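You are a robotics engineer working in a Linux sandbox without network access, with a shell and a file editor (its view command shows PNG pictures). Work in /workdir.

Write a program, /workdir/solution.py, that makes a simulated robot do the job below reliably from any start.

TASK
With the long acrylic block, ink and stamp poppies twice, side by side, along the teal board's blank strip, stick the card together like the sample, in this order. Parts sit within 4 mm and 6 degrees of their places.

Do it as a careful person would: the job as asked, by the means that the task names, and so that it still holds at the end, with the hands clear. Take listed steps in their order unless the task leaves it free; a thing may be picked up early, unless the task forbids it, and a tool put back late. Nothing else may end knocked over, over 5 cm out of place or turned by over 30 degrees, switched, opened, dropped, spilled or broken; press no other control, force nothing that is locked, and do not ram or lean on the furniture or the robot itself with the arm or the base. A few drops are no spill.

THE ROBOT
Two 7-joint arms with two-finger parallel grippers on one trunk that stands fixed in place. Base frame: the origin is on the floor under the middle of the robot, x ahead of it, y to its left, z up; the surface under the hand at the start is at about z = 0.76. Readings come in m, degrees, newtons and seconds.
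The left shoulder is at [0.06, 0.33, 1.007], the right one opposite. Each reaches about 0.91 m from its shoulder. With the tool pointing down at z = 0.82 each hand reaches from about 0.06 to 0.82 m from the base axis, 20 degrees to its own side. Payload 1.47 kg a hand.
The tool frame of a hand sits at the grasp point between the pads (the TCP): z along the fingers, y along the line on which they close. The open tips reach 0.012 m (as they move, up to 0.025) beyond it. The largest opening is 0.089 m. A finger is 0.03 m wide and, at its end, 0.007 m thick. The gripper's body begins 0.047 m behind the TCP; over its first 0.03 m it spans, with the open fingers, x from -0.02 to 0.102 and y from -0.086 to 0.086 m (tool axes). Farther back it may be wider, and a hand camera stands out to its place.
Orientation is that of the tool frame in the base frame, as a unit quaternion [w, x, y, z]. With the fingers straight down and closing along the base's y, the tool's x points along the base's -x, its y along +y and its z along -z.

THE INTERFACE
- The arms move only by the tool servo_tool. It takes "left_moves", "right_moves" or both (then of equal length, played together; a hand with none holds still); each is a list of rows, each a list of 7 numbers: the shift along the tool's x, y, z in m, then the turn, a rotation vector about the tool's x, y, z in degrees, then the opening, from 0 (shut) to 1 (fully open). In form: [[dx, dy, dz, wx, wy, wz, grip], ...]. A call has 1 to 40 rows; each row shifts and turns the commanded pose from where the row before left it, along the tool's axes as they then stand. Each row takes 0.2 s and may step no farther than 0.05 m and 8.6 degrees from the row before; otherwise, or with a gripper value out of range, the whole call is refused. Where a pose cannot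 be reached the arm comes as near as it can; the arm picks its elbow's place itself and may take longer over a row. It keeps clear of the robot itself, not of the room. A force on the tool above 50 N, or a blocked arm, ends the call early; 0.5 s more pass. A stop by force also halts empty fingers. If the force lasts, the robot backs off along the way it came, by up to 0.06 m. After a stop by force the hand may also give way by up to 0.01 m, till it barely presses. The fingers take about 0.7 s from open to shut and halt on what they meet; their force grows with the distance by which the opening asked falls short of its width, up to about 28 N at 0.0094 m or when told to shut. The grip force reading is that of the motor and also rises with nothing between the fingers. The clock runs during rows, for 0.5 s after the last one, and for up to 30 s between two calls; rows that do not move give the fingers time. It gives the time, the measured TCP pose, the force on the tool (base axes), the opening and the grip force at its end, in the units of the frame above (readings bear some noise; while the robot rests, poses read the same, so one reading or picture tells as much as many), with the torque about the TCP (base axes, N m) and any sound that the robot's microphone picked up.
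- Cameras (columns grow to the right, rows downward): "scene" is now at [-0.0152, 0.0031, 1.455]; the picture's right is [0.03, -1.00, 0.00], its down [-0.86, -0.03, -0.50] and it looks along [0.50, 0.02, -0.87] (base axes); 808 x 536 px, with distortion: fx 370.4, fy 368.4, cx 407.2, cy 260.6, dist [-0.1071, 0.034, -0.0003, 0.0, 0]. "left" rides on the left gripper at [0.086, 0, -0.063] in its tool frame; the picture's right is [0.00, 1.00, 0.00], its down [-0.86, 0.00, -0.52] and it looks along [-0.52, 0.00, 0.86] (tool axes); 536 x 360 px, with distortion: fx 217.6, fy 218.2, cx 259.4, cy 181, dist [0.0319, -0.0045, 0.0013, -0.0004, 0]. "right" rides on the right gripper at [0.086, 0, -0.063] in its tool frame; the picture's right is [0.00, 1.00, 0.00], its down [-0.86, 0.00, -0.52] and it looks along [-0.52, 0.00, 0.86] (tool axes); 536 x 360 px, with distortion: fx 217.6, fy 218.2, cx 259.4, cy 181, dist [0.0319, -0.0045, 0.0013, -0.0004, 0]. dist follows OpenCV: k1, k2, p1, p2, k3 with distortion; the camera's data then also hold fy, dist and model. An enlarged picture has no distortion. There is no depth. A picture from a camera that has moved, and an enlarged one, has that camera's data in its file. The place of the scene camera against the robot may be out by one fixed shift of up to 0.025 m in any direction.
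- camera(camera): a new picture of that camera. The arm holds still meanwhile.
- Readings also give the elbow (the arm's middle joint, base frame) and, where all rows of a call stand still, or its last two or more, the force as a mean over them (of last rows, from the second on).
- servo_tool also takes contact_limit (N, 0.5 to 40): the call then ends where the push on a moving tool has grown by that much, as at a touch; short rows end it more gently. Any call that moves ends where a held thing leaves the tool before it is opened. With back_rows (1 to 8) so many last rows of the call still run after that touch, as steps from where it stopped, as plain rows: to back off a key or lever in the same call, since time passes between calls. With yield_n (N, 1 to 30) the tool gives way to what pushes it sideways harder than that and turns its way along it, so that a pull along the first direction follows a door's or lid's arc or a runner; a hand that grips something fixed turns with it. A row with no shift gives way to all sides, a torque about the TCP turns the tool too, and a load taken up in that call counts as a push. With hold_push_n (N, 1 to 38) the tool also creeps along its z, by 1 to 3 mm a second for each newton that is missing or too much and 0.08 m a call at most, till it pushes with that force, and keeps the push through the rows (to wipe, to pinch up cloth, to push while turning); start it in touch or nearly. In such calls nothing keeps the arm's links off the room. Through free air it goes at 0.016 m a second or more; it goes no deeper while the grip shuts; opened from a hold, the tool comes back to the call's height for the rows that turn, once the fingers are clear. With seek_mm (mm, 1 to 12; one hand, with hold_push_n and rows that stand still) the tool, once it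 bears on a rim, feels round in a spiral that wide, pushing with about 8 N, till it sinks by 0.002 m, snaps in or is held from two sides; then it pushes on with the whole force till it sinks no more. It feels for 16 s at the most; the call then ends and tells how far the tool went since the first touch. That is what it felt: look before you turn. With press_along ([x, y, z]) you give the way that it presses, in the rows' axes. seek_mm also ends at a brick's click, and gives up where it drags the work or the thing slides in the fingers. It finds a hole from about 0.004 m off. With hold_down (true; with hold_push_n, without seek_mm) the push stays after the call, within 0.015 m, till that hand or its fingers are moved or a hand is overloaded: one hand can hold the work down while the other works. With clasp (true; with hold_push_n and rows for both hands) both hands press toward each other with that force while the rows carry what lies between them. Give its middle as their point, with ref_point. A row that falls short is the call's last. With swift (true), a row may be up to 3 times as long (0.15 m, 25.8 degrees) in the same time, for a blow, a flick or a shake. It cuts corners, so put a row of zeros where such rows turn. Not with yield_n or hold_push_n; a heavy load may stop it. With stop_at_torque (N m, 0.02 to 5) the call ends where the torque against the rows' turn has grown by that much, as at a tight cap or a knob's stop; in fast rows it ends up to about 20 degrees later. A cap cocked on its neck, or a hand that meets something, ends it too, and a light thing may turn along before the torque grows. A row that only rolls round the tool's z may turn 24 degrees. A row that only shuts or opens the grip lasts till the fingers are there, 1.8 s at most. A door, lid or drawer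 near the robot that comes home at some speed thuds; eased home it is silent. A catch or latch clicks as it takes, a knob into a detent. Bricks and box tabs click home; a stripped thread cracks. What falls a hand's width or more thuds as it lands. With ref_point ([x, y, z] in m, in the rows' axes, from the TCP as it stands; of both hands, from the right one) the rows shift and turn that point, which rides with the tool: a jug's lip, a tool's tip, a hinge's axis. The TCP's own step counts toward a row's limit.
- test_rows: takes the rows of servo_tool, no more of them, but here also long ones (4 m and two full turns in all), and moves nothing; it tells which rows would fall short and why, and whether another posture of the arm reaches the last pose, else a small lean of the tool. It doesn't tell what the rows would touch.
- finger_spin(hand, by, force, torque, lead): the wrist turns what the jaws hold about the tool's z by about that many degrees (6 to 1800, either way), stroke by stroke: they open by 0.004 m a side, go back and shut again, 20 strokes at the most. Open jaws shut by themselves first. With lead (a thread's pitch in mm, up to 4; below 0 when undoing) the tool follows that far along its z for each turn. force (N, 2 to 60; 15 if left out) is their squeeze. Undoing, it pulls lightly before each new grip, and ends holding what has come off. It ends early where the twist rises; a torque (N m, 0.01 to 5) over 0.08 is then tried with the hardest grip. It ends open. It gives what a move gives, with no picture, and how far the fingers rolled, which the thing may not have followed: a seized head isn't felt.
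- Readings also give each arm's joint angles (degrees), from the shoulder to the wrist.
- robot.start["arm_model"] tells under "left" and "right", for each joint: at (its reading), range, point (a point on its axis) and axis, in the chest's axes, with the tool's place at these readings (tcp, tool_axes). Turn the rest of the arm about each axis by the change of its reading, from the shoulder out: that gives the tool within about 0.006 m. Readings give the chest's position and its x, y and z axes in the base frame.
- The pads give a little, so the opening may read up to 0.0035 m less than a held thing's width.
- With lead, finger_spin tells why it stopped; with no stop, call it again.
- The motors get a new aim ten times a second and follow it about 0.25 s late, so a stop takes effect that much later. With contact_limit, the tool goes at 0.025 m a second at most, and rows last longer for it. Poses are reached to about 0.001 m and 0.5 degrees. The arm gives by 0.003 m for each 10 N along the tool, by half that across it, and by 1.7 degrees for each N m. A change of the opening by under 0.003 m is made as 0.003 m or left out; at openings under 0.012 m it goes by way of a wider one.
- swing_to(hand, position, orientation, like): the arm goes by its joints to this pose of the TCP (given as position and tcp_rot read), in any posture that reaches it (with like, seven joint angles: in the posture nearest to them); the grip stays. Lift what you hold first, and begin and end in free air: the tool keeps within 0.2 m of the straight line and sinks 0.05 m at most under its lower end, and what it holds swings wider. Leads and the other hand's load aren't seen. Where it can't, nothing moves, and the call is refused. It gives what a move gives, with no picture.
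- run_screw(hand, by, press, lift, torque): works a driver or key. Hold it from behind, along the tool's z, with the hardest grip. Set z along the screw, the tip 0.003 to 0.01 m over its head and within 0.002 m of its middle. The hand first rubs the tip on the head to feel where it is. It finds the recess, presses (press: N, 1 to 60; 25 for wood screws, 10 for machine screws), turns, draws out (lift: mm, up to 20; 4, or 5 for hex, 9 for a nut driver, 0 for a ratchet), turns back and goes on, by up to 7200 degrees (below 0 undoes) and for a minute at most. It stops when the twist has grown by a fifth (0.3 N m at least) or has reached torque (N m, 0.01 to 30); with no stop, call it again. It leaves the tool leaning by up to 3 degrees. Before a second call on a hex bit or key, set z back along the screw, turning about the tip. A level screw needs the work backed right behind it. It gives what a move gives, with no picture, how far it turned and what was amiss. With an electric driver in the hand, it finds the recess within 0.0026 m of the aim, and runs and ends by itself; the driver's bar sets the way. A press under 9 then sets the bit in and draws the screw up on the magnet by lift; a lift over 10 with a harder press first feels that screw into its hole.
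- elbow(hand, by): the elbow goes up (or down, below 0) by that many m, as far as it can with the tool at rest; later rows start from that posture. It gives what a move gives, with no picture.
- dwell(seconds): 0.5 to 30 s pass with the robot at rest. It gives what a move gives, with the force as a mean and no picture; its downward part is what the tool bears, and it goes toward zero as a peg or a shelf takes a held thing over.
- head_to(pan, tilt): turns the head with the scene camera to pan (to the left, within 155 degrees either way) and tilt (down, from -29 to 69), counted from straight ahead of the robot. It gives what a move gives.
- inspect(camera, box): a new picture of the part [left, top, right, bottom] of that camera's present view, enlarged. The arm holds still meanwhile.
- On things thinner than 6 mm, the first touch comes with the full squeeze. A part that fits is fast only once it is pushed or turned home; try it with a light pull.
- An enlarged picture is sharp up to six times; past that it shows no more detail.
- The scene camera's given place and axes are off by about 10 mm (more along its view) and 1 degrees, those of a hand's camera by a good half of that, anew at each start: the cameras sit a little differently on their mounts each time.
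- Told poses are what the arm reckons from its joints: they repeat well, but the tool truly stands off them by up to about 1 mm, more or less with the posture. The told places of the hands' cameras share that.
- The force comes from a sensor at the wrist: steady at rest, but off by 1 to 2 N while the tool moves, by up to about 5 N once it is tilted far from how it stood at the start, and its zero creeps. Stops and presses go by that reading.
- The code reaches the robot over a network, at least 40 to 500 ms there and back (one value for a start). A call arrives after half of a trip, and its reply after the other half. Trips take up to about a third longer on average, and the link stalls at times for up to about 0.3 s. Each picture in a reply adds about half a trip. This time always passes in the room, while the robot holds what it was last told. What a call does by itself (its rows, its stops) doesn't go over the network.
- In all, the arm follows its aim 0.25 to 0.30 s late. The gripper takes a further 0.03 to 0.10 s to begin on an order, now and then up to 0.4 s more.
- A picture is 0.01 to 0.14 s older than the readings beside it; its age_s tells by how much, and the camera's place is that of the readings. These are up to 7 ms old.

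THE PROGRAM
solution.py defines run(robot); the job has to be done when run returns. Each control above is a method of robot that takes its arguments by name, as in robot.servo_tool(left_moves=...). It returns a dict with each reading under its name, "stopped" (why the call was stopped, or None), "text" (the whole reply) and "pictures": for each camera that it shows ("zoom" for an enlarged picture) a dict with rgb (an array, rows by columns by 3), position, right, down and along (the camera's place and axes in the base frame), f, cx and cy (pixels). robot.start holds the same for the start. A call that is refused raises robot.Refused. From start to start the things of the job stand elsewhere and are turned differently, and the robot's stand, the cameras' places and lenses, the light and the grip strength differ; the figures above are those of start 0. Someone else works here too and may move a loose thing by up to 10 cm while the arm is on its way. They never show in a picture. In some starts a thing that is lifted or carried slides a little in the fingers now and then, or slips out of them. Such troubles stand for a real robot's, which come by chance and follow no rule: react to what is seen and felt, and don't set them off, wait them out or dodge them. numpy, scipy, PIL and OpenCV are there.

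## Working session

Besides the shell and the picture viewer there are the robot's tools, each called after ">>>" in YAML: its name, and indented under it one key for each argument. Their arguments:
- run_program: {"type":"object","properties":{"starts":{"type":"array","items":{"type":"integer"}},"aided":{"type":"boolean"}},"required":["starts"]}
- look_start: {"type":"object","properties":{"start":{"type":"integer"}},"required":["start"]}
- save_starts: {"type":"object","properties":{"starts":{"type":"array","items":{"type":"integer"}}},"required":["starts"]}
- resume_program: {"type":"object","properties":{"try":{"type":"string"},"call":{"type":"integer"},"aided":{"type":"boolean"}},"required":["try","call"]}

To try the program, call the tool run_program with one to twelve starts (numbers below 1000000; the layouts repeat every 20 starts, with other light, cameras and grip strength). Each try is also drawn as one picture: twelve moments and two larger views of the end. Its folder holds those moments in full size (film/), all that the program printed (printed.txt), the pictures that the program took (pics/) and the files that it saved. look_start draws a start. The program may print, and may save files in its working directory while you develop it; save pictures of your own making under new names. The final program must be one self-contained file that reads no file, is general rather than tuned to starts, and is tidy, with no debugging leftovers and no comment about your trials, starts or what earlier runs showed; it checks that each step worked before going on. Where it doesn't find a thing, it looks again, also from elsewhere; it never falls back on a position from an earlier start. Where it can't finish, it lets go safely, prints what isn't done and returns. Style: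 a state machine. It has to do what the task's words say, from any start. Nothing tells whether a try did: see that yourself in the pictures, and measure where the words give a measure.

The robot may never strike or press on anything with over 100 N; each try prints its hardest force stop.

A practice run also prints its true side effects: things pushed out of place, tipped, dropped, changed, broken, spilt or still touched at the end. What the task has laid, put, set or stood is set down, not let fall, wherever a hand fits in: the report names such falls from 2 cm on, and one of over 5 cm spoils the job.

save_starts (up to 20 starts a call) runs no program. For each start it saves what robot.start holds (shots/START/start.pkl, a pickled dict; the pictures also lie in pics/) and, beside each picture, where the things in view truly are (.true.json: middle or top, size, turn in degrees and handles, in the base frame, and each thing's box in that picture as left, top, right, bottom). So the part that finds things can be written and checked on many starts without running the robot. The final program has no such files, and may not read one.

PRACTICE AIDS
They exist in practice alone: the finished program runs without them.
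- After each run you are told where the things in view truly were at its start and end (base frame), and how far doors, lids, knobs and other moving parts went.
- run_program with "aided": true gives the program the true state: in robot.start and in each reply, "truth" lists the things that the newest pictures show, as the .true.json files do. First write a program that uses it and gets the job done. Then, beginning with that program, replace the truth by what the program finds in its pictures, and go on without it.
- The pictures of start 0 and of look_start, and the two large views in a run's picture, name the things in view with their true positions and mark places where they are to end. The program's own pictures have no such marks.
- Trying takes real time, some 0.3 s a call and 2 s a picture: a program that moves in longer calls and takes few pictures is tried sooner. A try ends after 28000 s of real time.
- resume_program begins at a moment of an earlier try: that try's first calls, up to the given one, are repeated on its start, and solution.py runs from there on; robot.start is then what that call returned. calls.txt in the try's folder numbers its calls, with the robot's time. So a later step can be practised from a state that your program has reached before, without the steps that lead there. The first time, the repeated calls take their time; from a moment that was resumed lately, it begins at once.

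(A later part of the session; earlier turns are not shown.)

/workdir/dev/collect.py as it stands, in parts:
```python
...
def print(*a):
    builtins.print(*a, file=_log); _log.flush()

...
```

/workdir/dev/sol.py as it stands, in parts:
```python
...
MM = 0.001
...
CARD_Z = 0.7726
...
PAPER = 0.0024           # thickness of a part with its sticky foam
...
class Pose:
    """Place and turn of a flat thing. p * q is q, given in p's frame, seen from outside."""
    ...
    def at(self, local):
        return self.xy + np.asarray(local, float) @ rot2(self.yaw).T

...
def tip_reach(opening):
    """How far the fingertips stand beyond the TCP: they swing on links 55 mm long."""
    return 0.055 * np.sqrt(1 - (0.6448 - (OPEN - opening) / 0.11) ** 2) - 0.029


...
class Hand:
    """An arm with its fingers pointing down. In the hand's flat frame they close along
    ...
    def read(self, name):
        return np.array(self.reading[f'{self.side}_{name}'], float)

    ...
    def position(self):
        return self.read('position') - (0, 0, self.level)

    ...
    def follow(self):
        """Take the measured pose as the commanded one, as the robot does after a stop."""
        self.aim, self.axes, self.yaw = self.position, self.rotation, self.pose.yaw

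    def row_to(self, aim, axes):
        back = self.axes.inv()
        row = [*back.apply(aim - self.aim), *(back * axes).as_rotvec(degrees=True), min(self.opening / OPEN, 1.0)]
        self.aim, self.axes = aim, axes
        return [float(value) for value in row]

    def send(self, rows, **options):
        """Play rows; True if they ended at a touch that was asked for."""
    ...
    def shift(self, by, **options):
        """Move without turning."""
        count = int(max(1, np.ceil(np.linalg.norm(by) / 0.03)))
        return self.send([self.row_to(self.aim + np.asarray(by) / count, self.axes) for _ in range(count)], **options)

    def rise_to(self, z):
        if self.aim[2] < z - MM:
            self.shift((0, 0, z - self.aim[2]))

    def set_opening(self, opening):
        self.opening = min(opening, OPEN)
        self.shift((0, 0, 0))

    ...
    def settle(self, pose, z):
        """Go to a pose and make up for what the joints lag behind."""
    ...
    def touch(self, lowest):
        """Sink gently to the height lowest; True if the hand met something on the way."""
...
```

```bash
cd /workdir; cat dev/parts/p1_geometry.py dev/parts/p2_vision.py dev/wrap.py dev/build.sh
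```

```text
"""Stamp two poppy prints on the blank strip, then stick the card together like the sample.

Flat things are described in their own frame: axis a points to the top of the finished
card, axis b to its left. Sizes in the drawings are in mm, everything else is in m,
degrees and N. The job itself is the state machine `Job` at the end of the file.
"""
from dataclasses import dataclass
from enum import Enum, auto

import cv2
import numpy as np
from scipy.optimize import least_squares
from scipy.spatial.transform import Rotation

MM = 0.001

# Heights in the base frame. Each hand ties its own readings to them by touching the card.
TABLE_Z = 0.760
LABEL_Z = 0.764          # back of the stamp, seen through the block
BOARD_Z = 0.771
CARD_Z = 0.7726
FELT_Z = 0.778
STAND_Z = 0.7788         # top of the little stands that hold the parts ready
EASEL_Z = 0.892
TRAVEL_Z = 0.94          # an empty hand clears the easel here
PAPER = 0.0024           # thickness of a part with its sticky foam


# ---------------------------------------------------------------- plane geometry

def rot2(degrees):
    c, s = np.cos(np.radians(degrees)), np.sin(np.radians(degrees))
    return np.array([[c, -s], [s, c]])


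def wrap(degrees, period=360.0):
    return (degrees + period / 2) % period - period / 2


def lift(xy, z):
    xy = np.asarray(xy, float)
    return np.concatenate([xy, np.broadcast_to(z, xy.shape[:-1])[..., None]], axis=-1)


def prism(outline, low, high):
    return np.vstack([lift(outline, low), lift(outline, high)])


def rectangle(a, b, centre=(0, 0)):
    return (np.array([[-a, -b], [a, -b], [a, b], [-a, b]]) / 2 + centre) * MM


def circle(radius, centre=(0, 0), degrees=np.arange(0, 360, 10)):
    turn = np.radians(degrees)
    return (radius * np.stack([np.cos(turn), np.sin(turn)], axis=1) + centre) * MM


def depth_in(outline, xy):
    """How far a point lies inside an outline; negative outside."""
    return cv2.pointPolygonTest(np.float32(outline / MM), tuple(float(v) for v in xy / MM), True) * MM


def edge_points(outline, spacing):
    """Points along an anticlockwise outline, with their outward normals."""
    points, normals = [], []
    for p, q in zip(outline, np.roll(outline, -1, axis=0)):
        length = np.linalg.norm(q - p)
        if length > 0:
            count = max(1, int(length / spacing))
            points += [p + (q - p) * (i + 0.5) / count for i in range(count)]
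            normals += [np.array([q[1] - p[1], p[0] - q[0]]) / length] * count
    return np.array(points), np.array(normals)


def clearance(outline, others):
    """The least gap between an outline and others; negative where they overlap."""
    points = np.vstack([outline, edge_points(outline, 2 * MM)[0]])
    return min((-depth_in(other, point) for other in others for point in points), default=1.0)


class Pose:
    """Place and turn of a flat thing. p * q is q, given in p's frame, seen from outside."""

    def __init__(self, xy=(0, 0), yaw=0.0):
        self.xy, self.yaw = np.array(xy, float), float(yaw)

    def at(self, local):
        return self.xy + np.asarray(local, float) @ rot2(self.yaw).T

    def local(self, xy):
        return (np.asarray(xy, float) - self.xy) @ rot2(self.yaw)

    def inverse(self):
        return Pose(self.local((0, 0)), -self.yaw)

    def __mul__(self, other):
        return Pose(self.at(other.xy), self.yaw + other.yaw)

    def distance(self, other):
        return float(np.linalg.norm(self.xy - other.xy))

    def close_to(self, other, distance, degrees, period=360.0):
        return self.distance(other) <= distance and abs(wrap(self.yaw - other.yaw, period)) <= degrees

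    def turned_towards(self, yaw, period):
        """The same pose of a symmetric thing, named by the turn that is nearest to yaw."""
        return Pose(self.xy, yaw + wrap(self.yaw - yaw, period))


def spot(a, b, yaw=0.0):
    return Pose((a * MM, b * MM), yaw)


# ---------------------------------------------------------------- colours

def ramp(value, low, high):
    return np.clip((value - low) / (high - low), 0, 1)


def warmth(rgb):
    return (rgb[..., 0] - rgb[..., 1]) / (rgb[..., 0] + rgb[..., 1] + 10)


def yellowness(rgb):
    return (rgb[..., 1] - rgb[..., 2]) / (rgb[..., 1] + rgb[..., 2] + 10)


def teal(rgb):
    return ramp(warmth(rgb), -0.05, -0.17) * ramp(rgb.max(axis=-1), 30, 60)


def pale(rgb):
    return ramp(warmth(rgb), -0.17, -0.04) * ramp(rgb.max(axis=-1), 30, 70)


def white(rgb):
    return pale(rgb) * ramp(yellowness(rgb), 0.12, 0.05)


def red(rgb):
    return ramp(warmth(rgb) - np.maximum(yellowness(rgb), 0), 0.08, 0.35)


def orange(rgb):
    return ramp(yellowness(rgb), 0.08, 0.33) * ramp(warmth(rgb), -0.1, 0.05)


def green(rgb):
    return ramp(yellowness(rgb), 0.04, 0.22) * ramp(warmth(rgb), -0.02, -0.14)


def black(rgb):
    return ramp(rgb.max(axis=-1), 120, 50) * ramp(np.abs(warmth(rgb)), 0.2, 0.08)


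def navy(rgb):
    rgb = cv2.GaussianBlur(rgb, (0, 0), 0.8)
    return ramp(warmth(rgb) + yellowness(rgb), -0.08, -0.3) * ramp(rgb.max(axis=-1), 150, 100)


def brightness(rgb):
    return rgb[..., 2] / 128


def inked(rgb):
    """Thin dark marks, whatever the light on the paper around them."""
    grey = rgb.mean(axis=-1)
    return 2 * (1 - grey / (cv2.morphologyEx(grey, cv2.MORPH_CLOSE, np.ones((13, 13))) + 5))


# ---------------------------------------------------------------- pictures

class View:
    """A picture with its camera. fix corrects the told mount: a shift and a rotation vector."""

    def __init__(self, picture, fix=np.zeros(6)):
        self.picture = picture
        told = np.array([picture['right'], picture['down'], picture['along']], float).T
        self.origin = np.array(picture['position'], float) + told @ fix[:3]
        self.axes = told @ Rotation.from_rotvec(fix[3:]).as_matrix()
        self.focal = np.array([picture['f'], picture.get('fy', picture['f'])], float)
        self.centre = np.array([picture['cx'], picture['cy']], float)
        self.dist = np.array(picture.get('dist', np.zeros(5)), float)
        self.clear = np.ones(picture['rgb'].shape[:2], np.uint8)

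    def project(self, points):
        seen = (points - self.origin) @ self.axes
        flat = np.clip(seen[..., :2] / np.maximum(seen[..., 2:], 1e-3), -1.8, 1.8)
        x, y = flat[..., 0], flat[..., 1]
        k1, k2, p1, p2, k3 = self.dist
        r2 = x * x + y * y
        radial = 1 + r2 * (k1 + r2 * (k2 + r2 * k3))
        bent = np.stack([x * radial + 2 * p1 * x * y + p2 * (r2 + 2 * x * x),
                         y * radial + 2 * p2 * x * y + p1 * (r2 + 2 * y * y)], axis=-1)
        return bent * self.focal + self.centre

    def ground(self, pixels, z):
        """Where the rays through these pixels meet the level z."""
        flat = ((pixels - self.centre) / self.focal).reshape(-1, 1, 2)
        rays = lift(cv2.undistortPoints(flat, np.eye(3), self.dist).reshape(-1, 2), 1.0) @ self.axes.T
        return self.origin[:2] + rays[:, :2] * ((z - self.origin[2]) / rays[:, 2:])

    def hide(self, corners):
        """Leave the convex body with these corners out of all measurements."""
        body = (corners[:, None] + (corners - corners[:, None]) * np.linspace(0, 1, 9)[:, None, None, None])
        body = body.reshape(-1, 3)
        body = body[(body - self.origin) @ self.axes[:, 2] > 0.005]
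        if len(body) >= 3:
            cv2.fillConvexPoly(self.clear, cv2.convexHull(self.project(body).astype(np.int32)), 0)

    def sample(self, colour, points, blur=0.0):
        """A colour measure at a 2-D array of points, and which of them are in sight."""
        pixels = self.project(points).astype(np.float32)
        measure = colour(self.picture['rgb'].astype(np.float32)).astype(np.float32)
        if blur:
            distance = np.linalg.norm(points.mean(axis=(0, 1)) - self.origin)
            measure = cv2.GaussianBlur(measure, (0, 0), blur * self.focal[0] / distance)
        return (cv2.remap(measure, pixels, None, cv2.INTER_LINEAR),
                cv2.remap(self.clear, pixels, None, cv2.INTER_NEAREST).astype(np.float32))

    def plan(self, colour, pose, z, half, cell, blur=0.0):
        """The level z around a pose as seen from above; columns run along a, rows along b."""
        a, b = (np.arange(-n, n + 1) * cell for n in np.broadcast_to(half, 2))
        return self.sample(colour, lift(pose.at(np.stack(np.meshgrid(a, b), axis=-1)), z), blur)


class Pattern:
    """How a flat thing looks from above in one colour measure: values, and where they count."""

    def __init__(self, colour, outline, band, cell=0.25 * MM, blur=0.5 * MM, least=0.6):
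        """A filled outline, judged within band of its edge; a match must reach the quality least."""
        self.colour, self.band, self.cell, self.blur, self.least = colour, band, cell, blur, least
        self.extent = np.abs(outline).max(axis=0) + band
        self.half = np.ceil(self.extent / cell).astype(int)
        self.values = np.zeros(2 * self.half[::-1] + 1, np.float32)
        self.paint(outline, 1.0)
        inside = self.values.astype(np.uint8)
        from_edge = sum(cv2.distanceTransform(side, cv2.DIST_L2, 3) for side in (inside, 1 - inside))
        self.inside = self.values.copy()
        self.weights = np.float32(from_edge * cell <= band)

    def paint(self, outline, value):
        corners = np.round((outline / self.cell + self.half) * 16).astype(np.int32)
        cv2.fillPoly(self.values, [corners], value, shift=4)

    def resampled(self, cell, blur):
        half = np.ceil(self.extent / cell).astype(int)
        scale = self.cell / cell
        shrink = np.column_stack([np.eye(2) * scale, half - self.half * scale])
        soft = [cv2.GaussianBlur(self.values, (0, 0), blur / self.cell),
                cv2.GaussianBlur(self.weights, (0, 0), 0.4 / scale)]
        return half, [cv2.warpAffine(layer, shrink, tuple(int(n) for n in 2 * half + 1)) for layer in soft]


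def correlate(image, clear, values, weights):
    """Normalised correlation over the pixels in sight, for every shift of the pattern."""
    def total(layer, kernel):
        return cv2.matchTemplate(layer, kernel, cv2.TM_CCORR)

    values = values - np.float32(np.average(values, weights=weights))
    count = total(clear, weights) + 1e-3
    image_sum, pattern_sum = total(clear * image, weights), total(clear, weights * values)
    image_spread = total(clear * image ** 2, weights) - image_sum ** 2 / count
    pattern_spread = total(clear, weights * values ** 2) - pattern_sum ** 2 / count
    shared = total(clear * image, weights * values) - image_sum * pattern_sum / count
    spread = np.maximum(pattern_spread * (image_spread + 0.004 * count), 1e-6)
    in_sight = pattern_spread / np.sum(weights * values ** 2)
    return shared / np.sqrt(spread) * ramp(in_sight, 0.2, 0.4)


def best_pose(view, pattern, near, z, reach, turn, cell):
    """One pass over all shifts within reach and all turns within turn, on a grid of cell."""
    blur = max(0.6 * cell, pattern.blur)
    half, (values, weights) = pattern.resampled(cell, blur)
    shifts = int(np.ceil(reach / cell))
    radius = int(np.hypot(*half) + 1.42 * shifts) + 1
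    layers = view.plan(pattern.colour, near, z, radius, cell, 0.8 * blur)
    step = np.degrees(1.5 / np.hypot(*half))
    steps = int(np.ceil(turn / step))
    best = Pose(near.xy, near.yaw), -1.0
    for yaw in np.linspace(-turn, turn, 2 * steps + 1):
        turned = np.column_stack([rot2(yaw), radius - rot2(yaw) @ (half + shifts)])
        size = tuple(int(n) for n in 2 * (half + shifts) + 1)
        image, clear = (cv2.warpAffine(layer, turned, size, flags=cv2.INTER_LINEAR | cv2.WARP_INVERSE_MAP)
                        for layer in layers)
        _, quality, _, peak = cv2.minMaxLoc(correlate(image, clear, values, weights))
        if quality > best[1]:
            best = near * Pose(yaw=yaw) * Pose((np.array(peak) - shifts) * cell), quality
    return best, step


def match(view, pattern, near, z, reach, turn):
    """The pose at level z where the pattern fits best, from coarse to fine, and how well it fits."""
    cell = max(min(reach / 8, pattern.band / 2), pattern.cell)
    while True:
        (near, quality), step = best_pose(view, pattern, near, z, reach, turn, cell)
        if cell <= pattern.cell:
            return near, quality
        reach, turn, cell = 2 * cell, min(turn, 1.5 * step), max(cell / 2.5, pattern.cell)


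def find_edges(view, points, normals, z, reach):
    """Where pale paper gives way to teal along each normal, and which of them are sound."""
    steps = np.linspace(-reach, reach, 41)
    lines = lift(points[:, None] + steps[:, None] * normals[:, None], z)
    profile, clear = view.sample(lambda rgb: rgb[..., 0], lines)
    fall = -np.gradient(cv2.GaussianBlur(profile, (9, 1), 1.5), axis=1)
    peak = fall.max(axis=1)
    around_peak = np.abs(np.arange(len(steps)) - fall.argmax(axis=1)[:, None]) <= 8
    weight = np.maximum(fall - 0.5 * peak[:, None], 0) * around_peak + 1e-12
    offset = weight @ steps / weight.sum(axis=1)
    sound = clear.all(axis=1) & (np.abs(offset) < 0.85 * reach)
    if sound.any():
        sound &= peak > 0.25 * np.median(peak[sound])
    return points + offset[:, None] * normals, sound


def fit_camera(sightings):
    """From (view, rough pose) of the card seen several ways: the camera's fix, the card's
    pose, and the share of its edge that agrees with them."""
    points, normals = edge_points(CARD_OUTLINE, 3 * MM)
    views, poses = zip(*sightings)
    fix, card = np.zeros(6), poses[-1]
    for reach in (8 * MM, 4 * MM, 2.5 * MM):
        edges = []
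        for view, pose in zip(views, poses):
            view = View(view.picture, fix)
            found, sound = find_edges(view, pose.at(points), normals @ rot2(pose.yaw).T, CARD_Z, reach)
            if sound.sum() > 10:
                edges.append((view.picture, view.project(lift(found[sound], CARD_Z)), sound))

        def misfit(x):
            pose = Pose(x[6:8], x[8])
            gaps = [np.sum((pose.local(View(picture, x[:6]).ground(pixels, CARD_Z)) - points[sound])
                           * normals[sound], axis=1) / MM for picture, pixels, sound in edges]
            return np.concatenate(gaps + [x[:3] / 0.01, x[3:6] / 0.02])

        fit = least_squares(misfit, np.r_[fix, card.xy, card.yaw], loss='cauchy', f_scale=0.4,
                            x_scale=[1e-3] * 8 + [0.1])
        fix, card = fit.x[:6], Pose(fit.x[6:8], fit.x[8])
        poses = [card] * len(views)
    return fix, card, np.sum(np.abs(fit.fun) < 0.6) / (len(points) * len(views))




# ======== development wrapper
import time as _time, pickle as _pickle
_log = open('log.txt', 'w')
def _L(*a):
    print(*a, file=_log); _log.flush()
Pose.__repr__ = lambda s: f'({s.xy[0]*1000:.1f},{s.xy[1]*1000:.1f},{s.yaw:.1f})'
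class _Spy:
    def __init__(s, robot):
        s._r = robot; s.start = robot.start; s.Refused = robot.Refused; s.n = 0; s.pics = 0; s.T = {}; s.clock = 0; s.note(robot.start)
    def note(s, r):
        seen = {}
        for t in r.get('truth', []) or []:
            seen.setdefault(t['name'], []).append((*[round(v * 1000) for v in t['centre']], round(t.get('yaw') or 0), round(t.get('tilt') or 0)))
        for k, vs in seen.items():
            old = s.T.setdefault(k, [])
            for v in vs:
                if not any(np.abs(np.subtract(v, o)).max() < (1 if 'acrylic' not in k and 'pad' not in k else 3) for o in old[-6:]):
                    if any(w in k for w in ('acrylic','blank strip','border','banner','poppy c','paper poppy','easel','teal','cream')) or k=='black ink pad': _L(f'      true {k}: {v}')
                    old.append(v)
    def __getattr__(s, name):
        def call(**kw):
            r = getattr(s._r, name)(**kw); s.n += 1
            s.clock = r.get('clock', s.clock)
            if name in ('camera', 'inspect'): s.pics += 1; _L(f'   pic {s.pics} call {s.n}')
            if r.get('stopped') and 'changed by' not in r['stopped']: _L('   STOP', s.n, r['stopped'])
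            for l in r['text'].split('\n'):
                if 'sound' in l or 'heard' in l or 'microphone' in l: _L('   SOUND', l[:150])
            s.note(r); return r
        return call
def _trace(cls, name, before=None, after=None):
    f = getattr(cls, name)
    def g(self, *a, **k):
        if before: before(self, *a, **k)
        try: r = f(self, *a, **k)
        except Setback as e:
            if before: _L('   SETBACK', name, e)
            raise
        if after: after(self, r, *a, **k)
        return r
    setattr(cls, name, g)
for _s in State:
    if _s is not State.DONE:
        _trace(Job, _s.name.lower(), lambda j, _n=_s.name: _L(f'{_n} {j.to_do[0].name if j.to_do else ""} call {j.robot.n} t {j.robot.clock} cpu {_time.process_time():.0f}'))
_r1 = lambda v: np.round(v, 1).tolist()
_trace(Thing, 'find_in', None, lambda t, r, view, near, base, reach, turn: _L(f'   see {t.name} {r[0]} q {r[1]:.2f} near {near} base {base*1000:.1f}' + (f' card {t.hand.card.inverse()*r[0]}' if r[0] else '')))
_trace(Hand, 'settle', None, lambda h, r, pose, z: _L(f'   settle off {_r1((h.position-lift(pose.xy,z))*1000)} yaw {h.pose.yaw-pose.yaw:.1f} n {h.robot.n} j7 {h.read("joint angles")[6]}'))
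_trace(Hand, 'touch', None, lambda h, r, low: _L(f'   touch {r} at {_r1(h.position*1000)} tip {(h.position[2]-tip_reach(h.read("finger_gap")))*1000:.1f} low {low*1000:.1f} F {_r1(h.read("force")-h.tare)}'))
_trace(Hand, 'set_opening', None, lambda h, r, o: _L(f'   open {o*1000:.1f} gap {h.read("finger_gap")*1000:.1f} gf {h.read("grasp_force")} at {_r1(h.position*1000)} F {h.read("force").tolist()}'))
_trace(Job, 'calibrate_hand', None, lambda j, r, h: _L(f'   cal {h.side} {h.card} level {h.level*1000:.1f} fix {_r1(h.fix*1000)}'))
_trace(Job, 'watch', None, lambda j, r, t: _L(f'   held {t.held} hang {t.hang*1000:.1f} gap {t.hand.read("finger_gap")*1000:.1f} gf {t.hand.read("grasp_force")}'))
_trace(Job, 'aim_for', None, lambda j, r, t: _L(f'   aim {t.hand.card.inverse()*r}'))
_press = Hand.press
def _p(h, force, seconds):
    send, p0, out = h.send, h.position, []
    def s2(rows, **k):
        r = send(rows, **k); out.append(f'{_r1((h.position-p0)*1000)}{_r1(h.read("force")-h.tare)}'); return r
    h.send = s2
    try: _press(h, force, seconds)
    finally: del h.send; _L('   press', len(out), ' '.join(out[-2:]).replace(', ', ','))
Hand.press = _p
_match = match
def match(view, pattern, near, z, reach, turn):
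    r = _match(view, pattern, near, z, reach, turn)
    if pattern.colour in (pale, teal) or pattern.least == 0.4: _L(f'   match {pattern.colour.__name__} {r[0]} rel {near.inverse()*r[0]} q {r[1]:.2f}')
    return r
def run(robot):
    job = Job(_Spy(robot))
    try: job.run()
    finally:
        _L('END', job.robot.n, job.robot.pics, job.robot.clock)
        _pickle.dump({h.side: (h.fix, h.level, h.card and (h.card.xy, h.card.yaw)) for h in (job.left, job.right)}, open('cal.pkl', 'wb'))
#!/bin/bash
cd /workdir/dev
cat parts/p[1-5]_*.py > sol.py
if [ "$1" = final ]; then cp sol.py ../solution.py; else cat sol.py wrap.py > ../solution.py; fi
python3 -c "import sol" && wc -l sol.py
```

```bash
cd /workdir; sed -n 205,345p runs/012_start0/log.txt | cut -c1-220
```

```text
FIND strip call 188 t 251.8 cpu 21
   pic 39 call 191
   see strip (285.3,-112.6,-0.0) q 0.94 near (285.7,-112.0,-0.0) base 778.8 card (-8.3,-172.2,0.0)
PICK strip call 191 t 258.6 cpu 22
   settle off [0.4, -0.0, -0.0] yaw 0.2 n 194 j7 -49.6
   touch False at [284.8, -112.2, 800.4] tip 780.8 low 800.5 F [0.0, 0.2, -0.1]
      true blank strip: (285, -112, 780, -90, 0)
   open 53.0 gap 57.2 gf 9.0 at [285.5, -112.4, 801.3] F [1.0, -0.3, 2.3]
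      true blank strip: (285, -112, 789, -90, 0)
   pic 40 call 198
   see strip (283.1,-112.6,-0.0) q 0.94 near (284.8,-113.4,-0.0) base 787.8 card (-10.5,-172.3,0.0)
   see strip (282.8,-113.8,-0.0) q 0.89 near (284.8,-113.4,-0.0) base 786.3 card (-10.8,-173.5,0.0)
   held (-0.6,-1.9,89.8) hang 22.5 gap 57.2 gf 9.0
LAY strip call 198 t 266.3 cpu 22
   aim (13.5,0.0,0.0)
      true blank strip: (311, 60, 788, -90, 0)
      true blank strip: (309, 60, 788, -90, 0)
   pic 41 call 201
      true blank strip: (309, 59, 788, -90, 0)
   see strip (307.0,59.2,-0.0) q 0.94 near (307.0,59.9,-0.0) base 787.0 card (13.3,-0.5,0.0)
   see strip (306.8,58.2,-0.0) q 0.89 near (307.0,59.9,-0.0) base 785.5 card (13.0,-1.5,0.0)
   held (0.1,-1.9,89.8) hang 22.5 gap 57.2 gf 8.5
      true blank strip: (308, 60, 781, -90, 0)
      true blank strip: (309, 61, 781, -90, 0)
   settle off [-0.0, 0.3, -0.2] yaw 0.0 n 203 j7 -26.7
      true blank strip: (310, 61, 774, -90, 0)
   touch True at [309.8, 60.2, 795.6] tip 773.2 low 792.1 F [0.3, 0.1, 0.6]
   open 62.0 gap 62.4 gf 0.1 at [309.6, 60.0, 795.3] F [0.1, -0.1, -0.1]
FIND strip call 206 t 277.7 cpu 23
   pic 42 call 208
   see strip (307.9,60.4,0.0) q 0.95 near (307.9,60.1,-0.0) base 772.6 card (14.2,0.8,0.1)
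PRESS strip call 208 t 279.0 cpu 24
   open 0.0 gap 0.0 gf 18.1 at [307.3, 59.7, 830.5] F [0.0, -0.1, -0.2]
   settle off [0.2, -0.5, 0.2] yaw 0.2 n 213 j7 -26.7
      true blank strip: (309, 61, 774, -90, 0)
   touch True at [308.4, 60.6, 800.4] tip 775.1 low 797.3 F [0.1, 0.0, 0.1]
   press 6 [0.0,0.1,-0.3][-0.7,-2.2,9.8] [0.0,-0.2,-0.1][0.2,0.0,0.6]
      true blank strip: (309, 60, 774, -90, 0)
   settle off [0.0, 0.4, 0.0] yaw 0.2 n 226 j7 -23.6
   touch True at [322.2, 108.4, 800.4] tip 775.1 low 797.3 F [-0.1, -0.3, 0.5]
   press 6 [-0.1,0.2,-0.2][-0.7,-1.9,9.4] [0.0,0.3,0.0][0.2,0.2,0.8]
   settle off [0.7, -0.1, -0.5] yaw 0.4 n 239 j7 -20.9
   touch True at [294.1, 108.5, 800.3] tip 775.0 low 797.3 F [-0.2, -0.1, 0.7]
   press 6 [0.1,0.1,-0.2][-0.5,-1.8,9.7] [0.1,-0.2,0.0][0.0,0.4,0.9]
   settle off [0.2, -0.5, 0.3] yaw -0.1 n 252 j7 -31.4
   touch True at [293.4, 12.0, 800.1] tip 774.8 low 797.3 F [0.0, 0.3, 0.7]
   press 7 [0.4,0.7,-0.2][-1.4,-2.9,11.0] [0.5,0.7,0.2][0.2,-0.2,0.8]
      true blank strip: (309, 61, 780, -90, 0)
      true cream card base: (295, 60, 778, -90, 0)
      true blank strip: (337, 62, 780, -89, 1)
      true cream card base: (323, 61, 777, -89, 1)
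      true sample card easel: (405, 60, 831, -89, 0)
      true blank strip: (338, 62, 780, -89, 1)
      true cream card base: (324, 61, 778, -89, 1)
      true sample card easel: (406, 61, 831, -89, 0)
      true blank strip: (337, 62, 780, -89, 0)
      true cream card base: (323, 61, 778, -89, 0)
      true blank strip: (337, 61, 780, -89, 0)
      true cream card base: (322, 60, 778, -89, 0)
   settle off [-0.1, -0.4, -0.2] yaw 0.4 n 266 j7 -33.9
      true blank strip: (337, 61, 776, -89, 2)
      true cream card base: (323, 60, 774, -89, 2)
      true sample card easel: (407, 61, 831, -89, 0)
   touch True at [322.0, 12.4, 802.3] tip 777.0 low 797.3 F [-0.1, -0.2, 0.9]
      true blank strip: (337, 60, 776, -89, 2)
      true cream card base: (323, 59, 774, -89, 2)
   press 7 [0.3,0.1,-0.4][-1.2,-2.3,10.6] [-0.1,-0.6,0.0][0.3,0.2,0.9]
      true blank strip: (337, 60, 780, -89, 0)
      true cream card base: (323, 59, 778, -89, 0)
FIND strip call 276 t 360.5 cpu 24
      true blank strip: (336, 60, 913, -89, 0)
      true cream card base: (322, 60, 911, -89, 0)
      true blank strip: (317, 104, 779, -81, 4)
      true cream card base: (303, 102, 777, -81, 4)
   pic 43 call 279
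   see strip (327.0,37.7,9.7) q 0.58 near (307.9,60.4,0.0) base 772.6 card (33.2,-21.9,9.7)
   pic 44 call 282
   pic 45 call 285
   see strip None q 0.42 near (327.0,37.7,9.7) base 760.0
   see strip None q 0.45 near (327.0,37.7,9.7) base 760.0
   see strip (327.1,38.2,9.6) q 0.63 near (327.0,37.7,9.7) base 771.0 card (33.4,-21.4,9.7)
   see strip (327.0,37.4,9.7) q 0.62 near (327.0,37.7,9.7) base 771.0 card (33.3,-22.3,9.7)
   see strip (327.2,38.6,9.7) q 0.64 near (327.0,37.7,9.7) base 772.6 card (33.4,-21.1,9.7)
   see strip (326.9,38.0,9.4) q 0.62 near (327.0,37.7,9.7) base 772.6 card (33.2,-21.6,9.4)
   see strip (327.3,39.0,9.8) q 0.64 near (327.0,37.7,9.7) base 775.0 card (33.6,-20.7,9.8)
   see strip (327.1,39.0,9.7) q 0.61 near (327.0,37.7,9.7) base 775.0 card (33.3,-20.7,9.7)
   see strip (327.4,39.8,9.7) q 0.59 near (327.0,37.7,9.7) base 778.8 card (33.7,-19.8,9.7)
   see strip None q 0.55 near (327.0,37.7,9.7) base 778.8
   see strip None q 0.54 near (327.0,37.7,9.7) base 781.2
   see strip None q 0.50 near (327.0,37.7,9.7) base 781.2
   pic 46 call 287
   see strip (327.3,39.3,10.0) q 0.58 near (327.1,39.0,9.7) base 775.0 card (33.5,-20.3,10.0)
NEXT strip call 287 t 378.3 cpu 30
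FIND lower border call 287 t 378.3 cpu 30
   pic 47 call 290
   see lower border (363.1,-112.6,-0.0) q 0.98 near (363.7,-112.4,-0.0) base 778.8 card (69.4,-172.2,0.0)
PICK lower border call 290 t 383.1 cpu 31
   settle off [0.1, -0.2, -0.2] yaw -0.4 n 295 j7 -56.6
   touch False at [362.9, -127.5, 804.1] tip 778.1 low 804.0 F [-0.1, 0.0, -0.1]
      true red dotted border: (363, -112, 780, -90, 0)
      true red dotted border: (406, -112, 780, -90, 0)
      true teal layout board: (334, 60, 769, -90, 0)
      true cream card base: (302, 102, 777, -81, 4)
   open 6.0 gap 10.0 gf 18.0 at [362.7, -127.7, 804.5] F [0.3, -0.1, -0.2]
      true red dotted border: (362, -111, 789, -90, 0)
   pic 48 call 299
   see lower border (359.9,-111.7,-1.0) q 0.91 near (362.6,-112.1,-0.0) base 787.5 card (66.3,-171.3,-0.9)
   see lower border (359.8,-112.4,-0.8) q 0.92 near (362.6,-112.1,-0.0) base 786.0 card (66.1,-172.0,-0.8)
   see lower border (359.5,-112.6,-1.1) q 0.89 near (362.6,-112.1,-0.0) base 784.5 card (65.9,-172.3,-1.1)
   held (-14.8,-2.5,89.6) hang 27.2 gap 10.0 gf 18.2
LAY lower border call 299 t 392.5 cpu 31
   aim (-20.5,0.0,0.0)
      true red dotted border: (362, -111, 790, -90, 0)
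      true red dotted border: (311, 61, 790, -89, 0)
      true red dotted border: (275, 61, 791, -89, 0)
   pic 49 call 303
   see lower border (273.3,59.4,0.5) q 0.90 near (272.7,59.7,0.1) base 787.7 card (-20.5,-0.2,0.5)
   see lower border (272.9,59.7,0.3) q 0.89 near (272.7,59.7,0.1) base 786.2 card (-20.8,0.0,0.4)
   held (-14.6,-1.9,90.0) hang 27.2 gap 10.0 gf 18.4
      true red dotted border: (274, 61, 783, -90, 0)
      true red dotted border: (276, 61, 783, -90, 0)
      true red dotted border: (406, -112, 780, -90, 0)
      true red dotted border: (275, 60, 783, -90, 0)
   settle off [0.5, -0.5, -0.1] yaw -0.0 n 307 j7 -25.4
      true blank strip: (317, 105, 780, -81, 4)
      true red dotted border: (275, 61, 778, -90, 1)
      true cream card base: (303, 103, 777, -81, 4)
   touch True at [275.2, 44.9, 801.5] tip 775.6 low 796.8 F [-0.3, -0.3, 0.5]
      true blank strip: (317, 105, 779, -81, 4)
      true red dotted border: (275, 61, 777, -90, 4)
   open 15.0 gap 15.2 gf 0.1 at [275.2, 45.0, 801.5] F [0.0, -0.3, -0.2]
FIND lower border call 311 t 407.8 cpu 32
   pic 50 call 313
   see lower border (273.5,59.1,0.2) q 0.94 near (273.3,59.5,-0.0) base 772.6 card (-20.2,-0.6,0.3)
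PRESS lower border call 313 t 409.1 cpu 32
   open 0.0 gap 0.0 gf 21.2 at [273.1, 59.4, 830.6] F [0.0, -0.4, -0.2]
   settle off [-0.4, 0.3, 0.1] yaw 0.0 n 318 j7 -22.6
      true blank strip: (317, 106, 781, -81, 5)
      true red dotted border: (275, 61, 776, -90, 5)
      true cream card base: (303, 103, 777, -81, 5)
   touch True at [274.3, 60.1, 802.8] tip 777.5 low 797.3 F [-0.2, 0.1, 1.3]
```

```bash
cd /workdir; sed -n 236,300p runs/012_start0/calls.txt | cut -c1-260; cat runs/012_start0/printed.txt | head -30
```

```text
236 313.4 s servo_tool
237 314.4 s servo_tool
238 315.4 s servo_tool
239 316.6 s servo_tool
240 317.9 s servo_tool
241 319.0 s servo_tool
242 319.9 s servo_tool
243 320.9 s servo_tool
244 322.0 s servo_tool
245 323.0 s servo_tool
246 325.3 s dwell
247 326.7 s servo_tool
248 327.7 s servo_tool
249 329.3 s servo_tool
250 330.3 s servo_tool
251 331.3 s servo_tool
252 332.3 s servo_tool
253 333.7 s servo_tool
254 334.7 s servo_tool
255 335.7 s servo_tool
256 336.7 s servo_tool
257 337.7 s servo_tool
258 338.8 s servo_tool
259 339.7 s servo_tool
260 342.0 s dwell
261 343.4 s servo_tool
262 344.4 s servo_tool
263 345.4 s servo_tool
264 346.4 s servo_tool
265 347.4 s servo_tool
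266 348.5 s servo_tool
267 349.8 s servo_tool
268 350.8 s servo_tool
269 351.9 s servo_tool
270 352.9 s servo_tool
271 353.9 s servo_tool
272 354.9 s servo_tool
273 355.9 s servo_tool
274 358.1 s dwell
275 359.5 s servo_tool
276 360.5 s servo_tool
277 362.3 s servo_tool
278 364.3 s servo_tool
279 364.5 s camera
280 366.7 s servo_tool
281 368.3 s servo_tool
282 368.6 s camera
283 370.0 s servo_tool
284 371.6 s servo_tool
285 371.8 s camera
286 378.3 s servo_tool
287 378.5 s camera
288 380.7 s servo_tool
289 383.1 s servo_tool
290 383.3 s camera
291 385.0 s servo_tool
292 386.0 s servo_tool
293 387.0 s servo_tool
294 388.0 s servo_tool
295 389.0 s servo_tool
296 390.1 s servo_tool
297 391.5 s servo_tool
298 392.5 s servo_tool
299 392.7 s camera
300 394.6 s servo_tool
lay: stopped in row 10 (right hand): the held thing left the tool; the commanded pose is now the measured one
pick: the fingers missed the upper border
pick: the fingers missed the upper border
pick: the fingers landed on something at the upper border
pick: the fingers missed the upper border
pick: the fingers missed the upper border
pick: the fingers missed the upper border
pick: the fingers missed the upper border
Not done: the upper border is not stuck on; the orange poppy is not stuck on; the red poppy is not stuck on; the banner is not stuck on; the orange poppy's centre is not stuck on; the red poppy's centre is not stuck on; the strip is stuck off its place.
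```

```bash
cd /workdir; cp solution.py dev/keep_dev.py; cat > solution.py <<'E'
import numpy as np
def run(robot):
    s=robot.start
    print(s['text'])
    for t in s.get('truth',[]):
        if any(w in t['name'] for w in ('strip','cream')): print(t)
    g=0.0
    for i in range(6):
        r=robot.servo_tool(right_moves=[[0,0,-0.001,0,0,0,0.0],[0,0,0,0,0,0,0.0],[0,0,0,0,0,0,0.0]])
        print(r['right_position'],r['right_force'],r['right_finger_gap'],r['right_grasp_force'],r['stopped'])
        for t in r.get('truth',[]):
            if any(w in t['name'] for w in ('blank strip','cream')): print('   ',t['name'],t['centre'])
    robot.camera(camera='right')
    robot.inspect(camera='right',box=[200,120,330,240])
    r=robot.servo_tool(right_moves=[[0,0,0,0,0,0,0.1],[0,0,0,0,0,0,0.1],[0,0,0,0,0,0,0.1]])
    print(r['text'])
    for t in r.get('truth',[]):
        if any(w in t['name'] for w in ('blank strip','cream')): print('   ',t['name'],t['centre'])
E
```

```text
(no output)
```

>>> resume_program:
  try: "012_start0"
  call: 261
  aided: true

```text
start 0: the program ran to its end; ended at 354 s after 9 calls; force stops 0; side effects: pc strip is still touched; picture: runs/013_start0/film.png
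truly, at the start (base frame, m): long acrylic block middle [0.509, -0.301, 0.772], turned 161.0 degrees; blank strip middle [0.287, -0.112, 0.78], turned -90.0 degrees; red dotted border middle [0.365, -0.112, 0.78], turned -90.0 degrees; red dotted border middle [0.407, -0.112, 0.78], turned -90.0 degrees; green banner middle [0.403, 0.22, 0.78], turned -90.0 degrees; red paper poppy middle [0.343, 0.258, 0.78], turned -90.0 degrees; orange paper poppy middle [0.343, 0.186, 0.78], turned -90.0 degrees; black poppy centre middle [0.279, 0.258, 0.781], turned -90.0 degrees; black poppy centre middle [0.279, 0.186, 0.781], turned -90.0 degrees; black ink pad middle [0.371, -0.318, 0.769], turned 0.0 degrees; poppy field cling stamp middle [0.509, -0.301, 0.762], turned -19.0 degrees; sample card easel middle [0.404, 0.06, 0.831], turned -90.0 degrees; teal layout board middle [0.335, 0.06, 0.769], turned -90.0 degrees; cream card base middle [0.295, 0.06, 0.772], turned -90.0 degrees; dragonfly cling stamp middle [0.646, 0.248, 0.767], turned -79.0 degrees; grid paper middle [0.636, 0.098, 0.763], its own corners [[0.497, 0.314, 0.763], [0.496, -0.118, 0.763], [0.775, -0.119, 0.763], [0.776, 0.313, 0.763]], 100% lying open
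truly, at the end (base frame, m): long acrylic block middle [0.509, -0.301, 0.772], turned 161.0 degrees; blank strip middle [0.314, 0.061, 0.778], turned -90.0 degrees; red dotted border middle [0.365, -0.112, 0.78], turned -90.0 degrees; red dotted border middle [0.407, -0.112, 0.78], turned -90.0 degrees; green banner middle [0.403, 0.22, 0.78], turned -90.0 degrees; red paper poppy middle [0.343, 0.258, 0.78], turned -90.0 degrees; orange paper poppy middle [0.343, 0.186, 0.78], turned -90.0 degrees; black poppy centre middle [0.279, 0.258, 0.781], turned -90.0 degrees; black poppy centre middle [0.279, 0.186, 0.781], turned -90.0 degrees; cream card base middle [0.3, 0.06, 0.777], turned -90.0 degrees; teal layout board middle [0.335, 0.06, 0.769], turned -90.0 degrees; sample card easel middle [0.404, 0.06, 0.831], turned -90.0 degrees; black ink pad middle [0.371, -0.315, 0.769], turned 1.0 degrees; grid paper middle [0.636, 0.098, 0.763], its own corners [[0.497, 0.314, 0.763], [0.496, -0.118, 0.763], [0.775, -0.119, 0.763], [0.776, 0.313, 0.763]], 100% lying open; white card strip middle [0.652, 0.095, 0.765], its own corners [[0.625, 0.166, 0.766], [0.622, 0.026, 0.765], [0.679, 0.025, 0.765], [0.682, 0.164, 0.766]], 100% lying open; poppy field cling stamp middle [0.509, -0.301, 0.762], turned -19.0 degrees
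truly, parts that move: plate of the stamping platform turns from 0 (shut) to 108 (open) degrees: -0.2 at the start, -0.2 to -0.2 on the way, -0.2 at the end; stamp cleaner spray trigger turns from 0 (shut) to 20 (open) degrees: -0 at the start, -0 to -0 on the way, -0 at the end
.0]
chest position: [0.0001, -0.0, 1.0071]
chest axes: [[1.0, 0.0, 0.0], [0.0, 1.0, 0.0], [0.0, 0.0, 1.0]]
head pan, tilt: [2.0, 59.9]
{'name': 'blank strip', 'centre': [0.31, 0.061, 0.774], 'size': [0.14, 0.057, 0.002], 'yaw': -90.0, 'tilt': 0, 'foot_top_z': [0.772, 0.775]}
{'name': 'cream card base', 'centre': [0.295, 0.06, 0.772], 'size': [0.14, 0.108, 0.002], 'yaw': -90.0, 'tilt': 0, 'foot_top_z': [0.771, 0.772]}
{'name': 'white card strip', 'centre': [0.652, 0.095, 0.765], 'corners': [[0.679, 0.025, 0.765], [0.682, 0.164, 0.766], [0.625, 0.166, 0.766], [0.622, 0.026, 0.765]], 'top_z': 0.766, 'own_corners': [[0.625, 0.166, 0.766], [0.622, 0.026, 0.765], [0.679, 0.025, 0.765], [0.682, 0.164, 0.766]], 'lies_open': 1.0}
[0.2935, 0.0126, 0.8007] [0.0, -0.2, -0.2] 0.0 22.1 None
    blank strip [0.31, 0.061, 0.775]
    cream card base [0.295, 0.06, 0.773]
[0.2936, 0.0127, 0.8019] [-0.1, -0.1, -0.2] 0.0 22.3 None
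    blank strip [0.31, 0.061, 0.776]
    cream card base [0.295, 0.06, 0.774]
[0.2934, 0.0127, 0.8027] [0.0, -0.1, -0.4] 0.0 22.8 None
    blank strip [0.31, 0.061, 0.776]
    cream card base [0.295, 0.06, 0.774]
[0.2936, 0.0126, 0.8037] [0.0, -0.2, -0.4] 0.0 21.9 None
    blank strip [0.309, 0.061, 0.777]
    cream card base [0.295, 0.06, 0.775]
[0.2935, 0.0125, 0.8046] [0.1, -0.2, -0.4] 0.0 21.6 None
    blank strip [0.309, 0.061, 0.778]
    cream card base [0.295, 0.06, 0.776]
[0.2935, 0.0126, 0.8057] [0.0, -0.1, -0.4] 0.0 21.7 None
    blank strip [0.309, 0.061, 0.779]
    cream card base [0.295, 0.06, 0.777]
clock: 353.9
left_position: [0.3502, 0.5002, 1.08]
left_tcp_rot: [0.001, -0.706, 0.708, -0.001]
left_force: [0.3, 0.6, -0.2]
left_mean force: [0.3, 0.55, -0.12]
left_ft_torque: [-0.09, 0.04, 0.0]
left_finger_gap: 0.0888
left_grasp_force: 0.0
left_joint angles: [23.9, -38.4, -37.9, 123.3, -22.4, 88.7, -97.2]
left_elbow: [-0.0631, 0.42, 1.2618]
right_position: [0.2935, 0.0125, 0.8056]
right_tcp_rot: [0.0, 0.708, 0.707, 0.0]
right_force: [0.0, -0.1, -0.4]
right_mean force: [-0.01, -0.11, -0.45]
right_ft_torque: [0.02, 0.0, 0.02]
right_finger_gap: 0.0081
right_grasp_force: 0.0
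right_joint angles: [34.4, 6.4, 21.0, 140.0, -4.1, 34.1, -31.2]
right_elbow: [0.117, -0.2681, 1.2929]
right joints allow a turn about the tool's z of: [210.0, -180.0]
chest position: [0.0001, -0.0, 1.0071]
chest axes: [[1.0, 0.0, 0.0], [0.0, 1.0, 0.0], [0.0, 0.0, 1.0]]
head pan, tilt: [2.0, 59.9]
    blank strip [0.314, 0.061, 0.778]
    cream card base [0.3, 0.06, 0.777]
```

```bash
cd /workdir; ls runs/013_start0 runs/013_start0/pics runs/013_start0/film; head -20 runs/013_start0/printed.txt | cut -c1-200
```

```text
runs/013_start0:
calls.txt
film
film.png
pics
printed.txt
solution.py

runs/013_start0/film:
00_0s.png
01_20s.png
02_48s.png
03_65s.png
04_90s.png
05_115s.png
06_143s.png
07_170s.png
08_212s.png
09_252s.png
10_310s.png
11_354s.png

runs/013_start0/pics:
306_right.json
306_right.png
307_zoom.json
307_zoom.png
clock: 343.4
left_position: [0.3502, 0.5002, 1.08]
left_tcp_rot: [0.001, -0.706, 0.708, -0.001]
left_force: [0.1, 0.6, 0.0]
left_ft_torque: [-0.09, 0.01, 0.0]
left_finger_gap: 0.0888
left_grasp_force: 0.1
left_joint angles: [23.9, -38.4, -37.9, 123.3, -22.4, 88.7, -97.2]
left_elbow: [-0.0631, 0.42, 1.2618]
right_position: [0.2937, 0.0126, 0.8]
right_tcp_rot: [0.0, 0.708, 0.707, 0.0]
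right_force: [0.1, -0.2, 0.6]
right_ft_torque: [0.04, -0.01, 0.02]
right_finger_gap: 0.0
right_grasp_force: 21.9
right_joint angles: [34.5, 7.4, 20.8, 140.1, -4.7, 33.1, -30.7]
right_elbow: [0.12, -0.2661, 1.291]
right joints allow a turn about the tool's z of: [210.0, -150.0]
chest position: [0.0001, -0.0, 1.0071]
chest axes: [[1.0, 0.0, 0.0], [0.0, 1.0, 0.0], [0.0, 0.0, 1.0]]
```

View /workdir/runs/013_start0/pics/307_zoom.png

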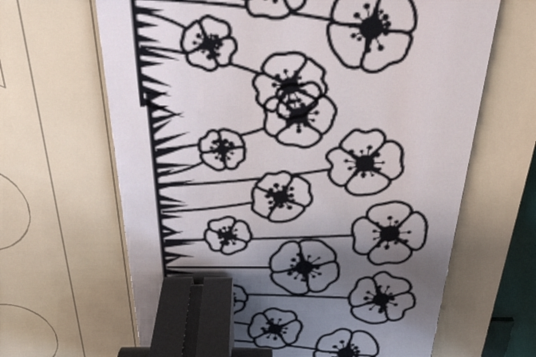

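View /workdir/runs/013_start0/pics/306_right.png

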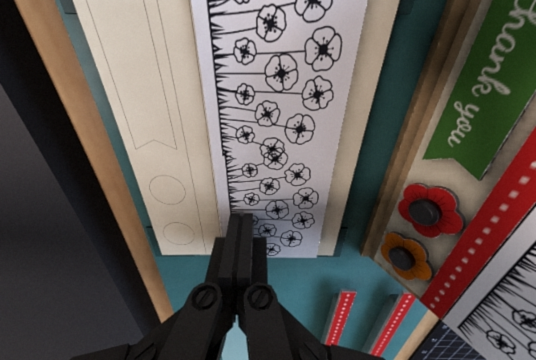

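```bash
cd /workdir; cat > dev/exp1.py <<'E'

def tr(r, w):
    return [tuple(round(v*1000) for v in t['centre']) for t in r.get('truth', []) if w in t['name']]
def run(robot):
    h = Hand(robot, 'right'); h.level = -0.0002
    h.follow()
    robot.camera(camera='right')
    h.set_opening(0)
    z = CARD_Z + PAPER + tip_reach(0)
    strip = Pose((0.3079, 0.0604))
    for force, (a, b) in [(4,(0,0)),(6,(0,0)),(8,(0,0)),(10,(0,0)),(12,(0,0)),(14,(0,0)),(17,(0,0)),(20,(0,0)),(6,(-14,-48)),(8,(-14,-48)),(10,(-14,-48)),(12,(-14,-48)),(15,(-14,-48))]:
        h.settle(Pose(strip.at((a*MM,b*MM)), -90), z + 4*MM)
        h.touch(z - 3*MM); z0 = h.position[2]
        start = h.aim
        for _ in range(12):
            felt = h.read('force') - h.tare
            if felt[2] > 0.92 * force: break
            h.shift(MM * np.r_[0.12 * felt[:2], -0.3 * min(force - felt[2], 5)])
        h.reading = robot.dwell(seconds=1.5)
        f = h.read('force') - h.tare; dz = h.position[2] - z0; tq = h.read('ft_torque')
        h.send([h.row_to(h.aim + (start - h.aim) / left, h.axes) for left in (3, 2, 1)])
        h.rise_to(z + 4*MM)
        h.reading = robot.dwell(seconds=0.5)
        print(force, (a,b), 'z0 %.1f'%(z0*1000), f.round(1), 'dz %.2f'%(dz*1000), tq, 'after', (h.read('force')-h.tare).round(2), tr(h.reading,'cream'))
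        if tr(h.reading,'cream')[0][2] > 773: print('STUCK'); break
E
cat dev/sol.py dev/exp1.py > solution.py
```

```text
(no output)
```

>>> resume_program:
  try: "012_start0"
  call: 208
  aided: true

```text
start 0: the program ran to its end; ended at 475 s after 165 calls; force stops 0; side effects: none; picture: runs/014_start0/film.png
truly, at the start (base frame, m): long acrylic block middle [0.509, -0.301, 0.772], turned 161.0 degrees; blank strip middle [0.287, -0.112, 0.78], turned -90.0 degrees; red dotted border middle [0.365, -0.112, 0.78], turned -90.0 degrees; red dotted border middle [0.407, -0.112, 0.78], turned -90.0 degrees; green banner middle [0.403, 0.22, 0.78], turned -90.0 degrees; red paper poppy middle [0.343, 0.258, 0.78], turned -90.0 degrees; orange paper poppy middle [0.343, 0.186, 0.78], turned -90.0 degrees; black poppy centre middle [0.279, 0.258, 0.781], turned -90.0 degrees; black poppy centre middle [0.279, 0.186, 0.781], turned -90.0 degrees; black ink pad middle [0.371, -0.318, 0.769], turned 0.0 degrees; poppy field cling stamp middle [0.509, -0.301, 0.762], turned -19.0 degrees; sample card easel middle [0.404, 0.06, 0.831], turned -90.0 degrees; teal layout board middle [0.335, 0.06, 0.769], turned -90.0 degrees; cream card base middle [0.295, 0.06, 0.772], turned -90.0 degrees; dragonfly cling stamp middle [0.646, 0.248, 0.767], turned -79.0 degrees; grid paper middle [0.636, 0.098, 0.763], its own corners [[0.497, 0.314, 0.763], [0.496, -0.118, 0.763], [0.775, -0.119, 0.763], [0.776, 0.313, 0.763]], 100% lying open
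truly, at the end (base frame, m): long acrylic block middle [0.509, -0.301, 0.772], turned 161.0 degrees; blank strip middle [0.309, 0.061, 0.774], turned -90.0 degrees; red dotted border middle [0.365, -0.112, 0.78], turned -90.0 degrees; red dotted border middle [0.407, -0.112, 0.78], turned -90.0 degrees; green banner middle [0.403, 0.22, 0.78], turned -90.0 degrees; red paper poppy middle [0.343, 0.258, 0.78], turned -90.0 degrees; orange paper poppy middle [0.343, 0.186, 0.78], turned -90.0 degrees; black poppy centre middle [0.279, 0.258, 0.781], turned -90.0 degrees; black poppy centre middle [0.279, 0.186, 0.781], turned -90.0 degrees; cream card base middle [0.295, 0.06, 0.772], turned -90.0 degrees; teal layout board middle [0.335, 0.06, 0.769], turned -90.0 degrees; sample card easel middle [0.404, 0.06, 0.831], turned -90.0 degrees; black ink pad middle [0.371, -0.315, 0.769], turned 1.0 degrees; grid paper middle [0.636, 0.098, 0.763], its own corners [[0.497, 0.314, 0.763], [0.496, -0.118, 0.763], [0.775, -0.119, 0.763], [0.776, 0.313, 0.763]], 100% lying open; white card strip middle [0.652, 0.095, 0.765], its own corners [[0.625, 0.166, 0.766], [0.622, 0.026, 0.765], [0.679, 0.025, 0.765], [0.682, 0.164, 0.766]], 100% lying open; poppy field cling stamp middle [0.509, -0.301, 0.762], turned -19.0 degrees
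truly, parts that move: plate of the stamping platform turns from 0 (shut) to 108 (open) degrees: -0.2 at the start, -0.2 to -0.2 on the way, -0.2 at the end; stamp cleaner spray trigger turns from 0 (shut) to 20 (open) degrees: -0 at the start, -0 to -0 on the way, -0 at the end
4 (0, 0) z0 800.2 [-0.6 -1.3  5.1] dz -0.20 [0.   0.01 0.01] after [ 0.  -0.1  0. ] [(295, 60, 772)]
6 (0, 0) z0 800.3 [-1.5 -2.2  7.4] dz -0.30 [-0.03  0.02  0.02] after [0. 0. 0.] [(295, 60, 772)]
8 (0, 0) z0 800.2 [-0.5 -1.3  8.2] dz -0.30 [-0.01  0.01  0.02] after [-0.2  0.1  0.1] [(295, 60, 772)]
10 (0, 0) z0 800.5 [-0.9 -2.1 10.3] dz -0.30 [-0.03  0.01  0.01] after [0.  0.2 0. ] [(295, 60, 772)]
12 (0, 0) z0 800.3 [-1.6 -2.4 10.9] dz -0.20 [-0.04  0.01 -0.01] after [0. 0. 0.] [(295, 60, 772)]
14 (0, 0) z0 800.4 [-2.5 -3.3 14.4] dz -0.40 [-0.11  0.04  0.  ] after [-0.2  0.1  0. ] [(295, 60, 772)]
17 (0, 0) z0 800.5 [-2.5 -4.5 16.9] dz -0.40 [-0.06  0.06  0.03] after [0.2 0.1 0.2] [(295, 60, 772)]
20 (0, 0) z0 800.1 [-2.  -2.7 18.7] dz -0.40 [-0.1   0.03  0.03] after [ 0.  -0.3 -0.2] [(295, 60, 772)]
6 (-14, -48) z0 800.0 [-1.6 -2.   7.4] dz -0.20 [0.01 0.02 0.02] after [0.  0.  0.2] [(295, 60, 772)]
8 (-14, -48) z0 800.2 [-1.4 -1.9  7.3] dz -0.20 [-0.01  0.03  0.04] after [ 0.   0.2 -0.1] [(295, 60, 772)]
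10 (-14, -48) z0 800.0 [-1.2 -2.4 10.7] dz -0.40 [0.   0.03 0.04] after [ 0.   0.  -0.1] [(295, 60, 772)]
12 (-14, -48) z0 800.2 [-2.  -3.2 13.2] dz -0.30 [-0.03  0.03  0.02] after [-0.3  0.   0. ] [(295, 60, 772)]
15 (-14, -48) z0 800.2 [-2.4 -2.4 14.8] dz -0.30 [-0.02  0.04  0.02] after [ 0.1 -0.2  0. ] [(295, 60, 772)]
```

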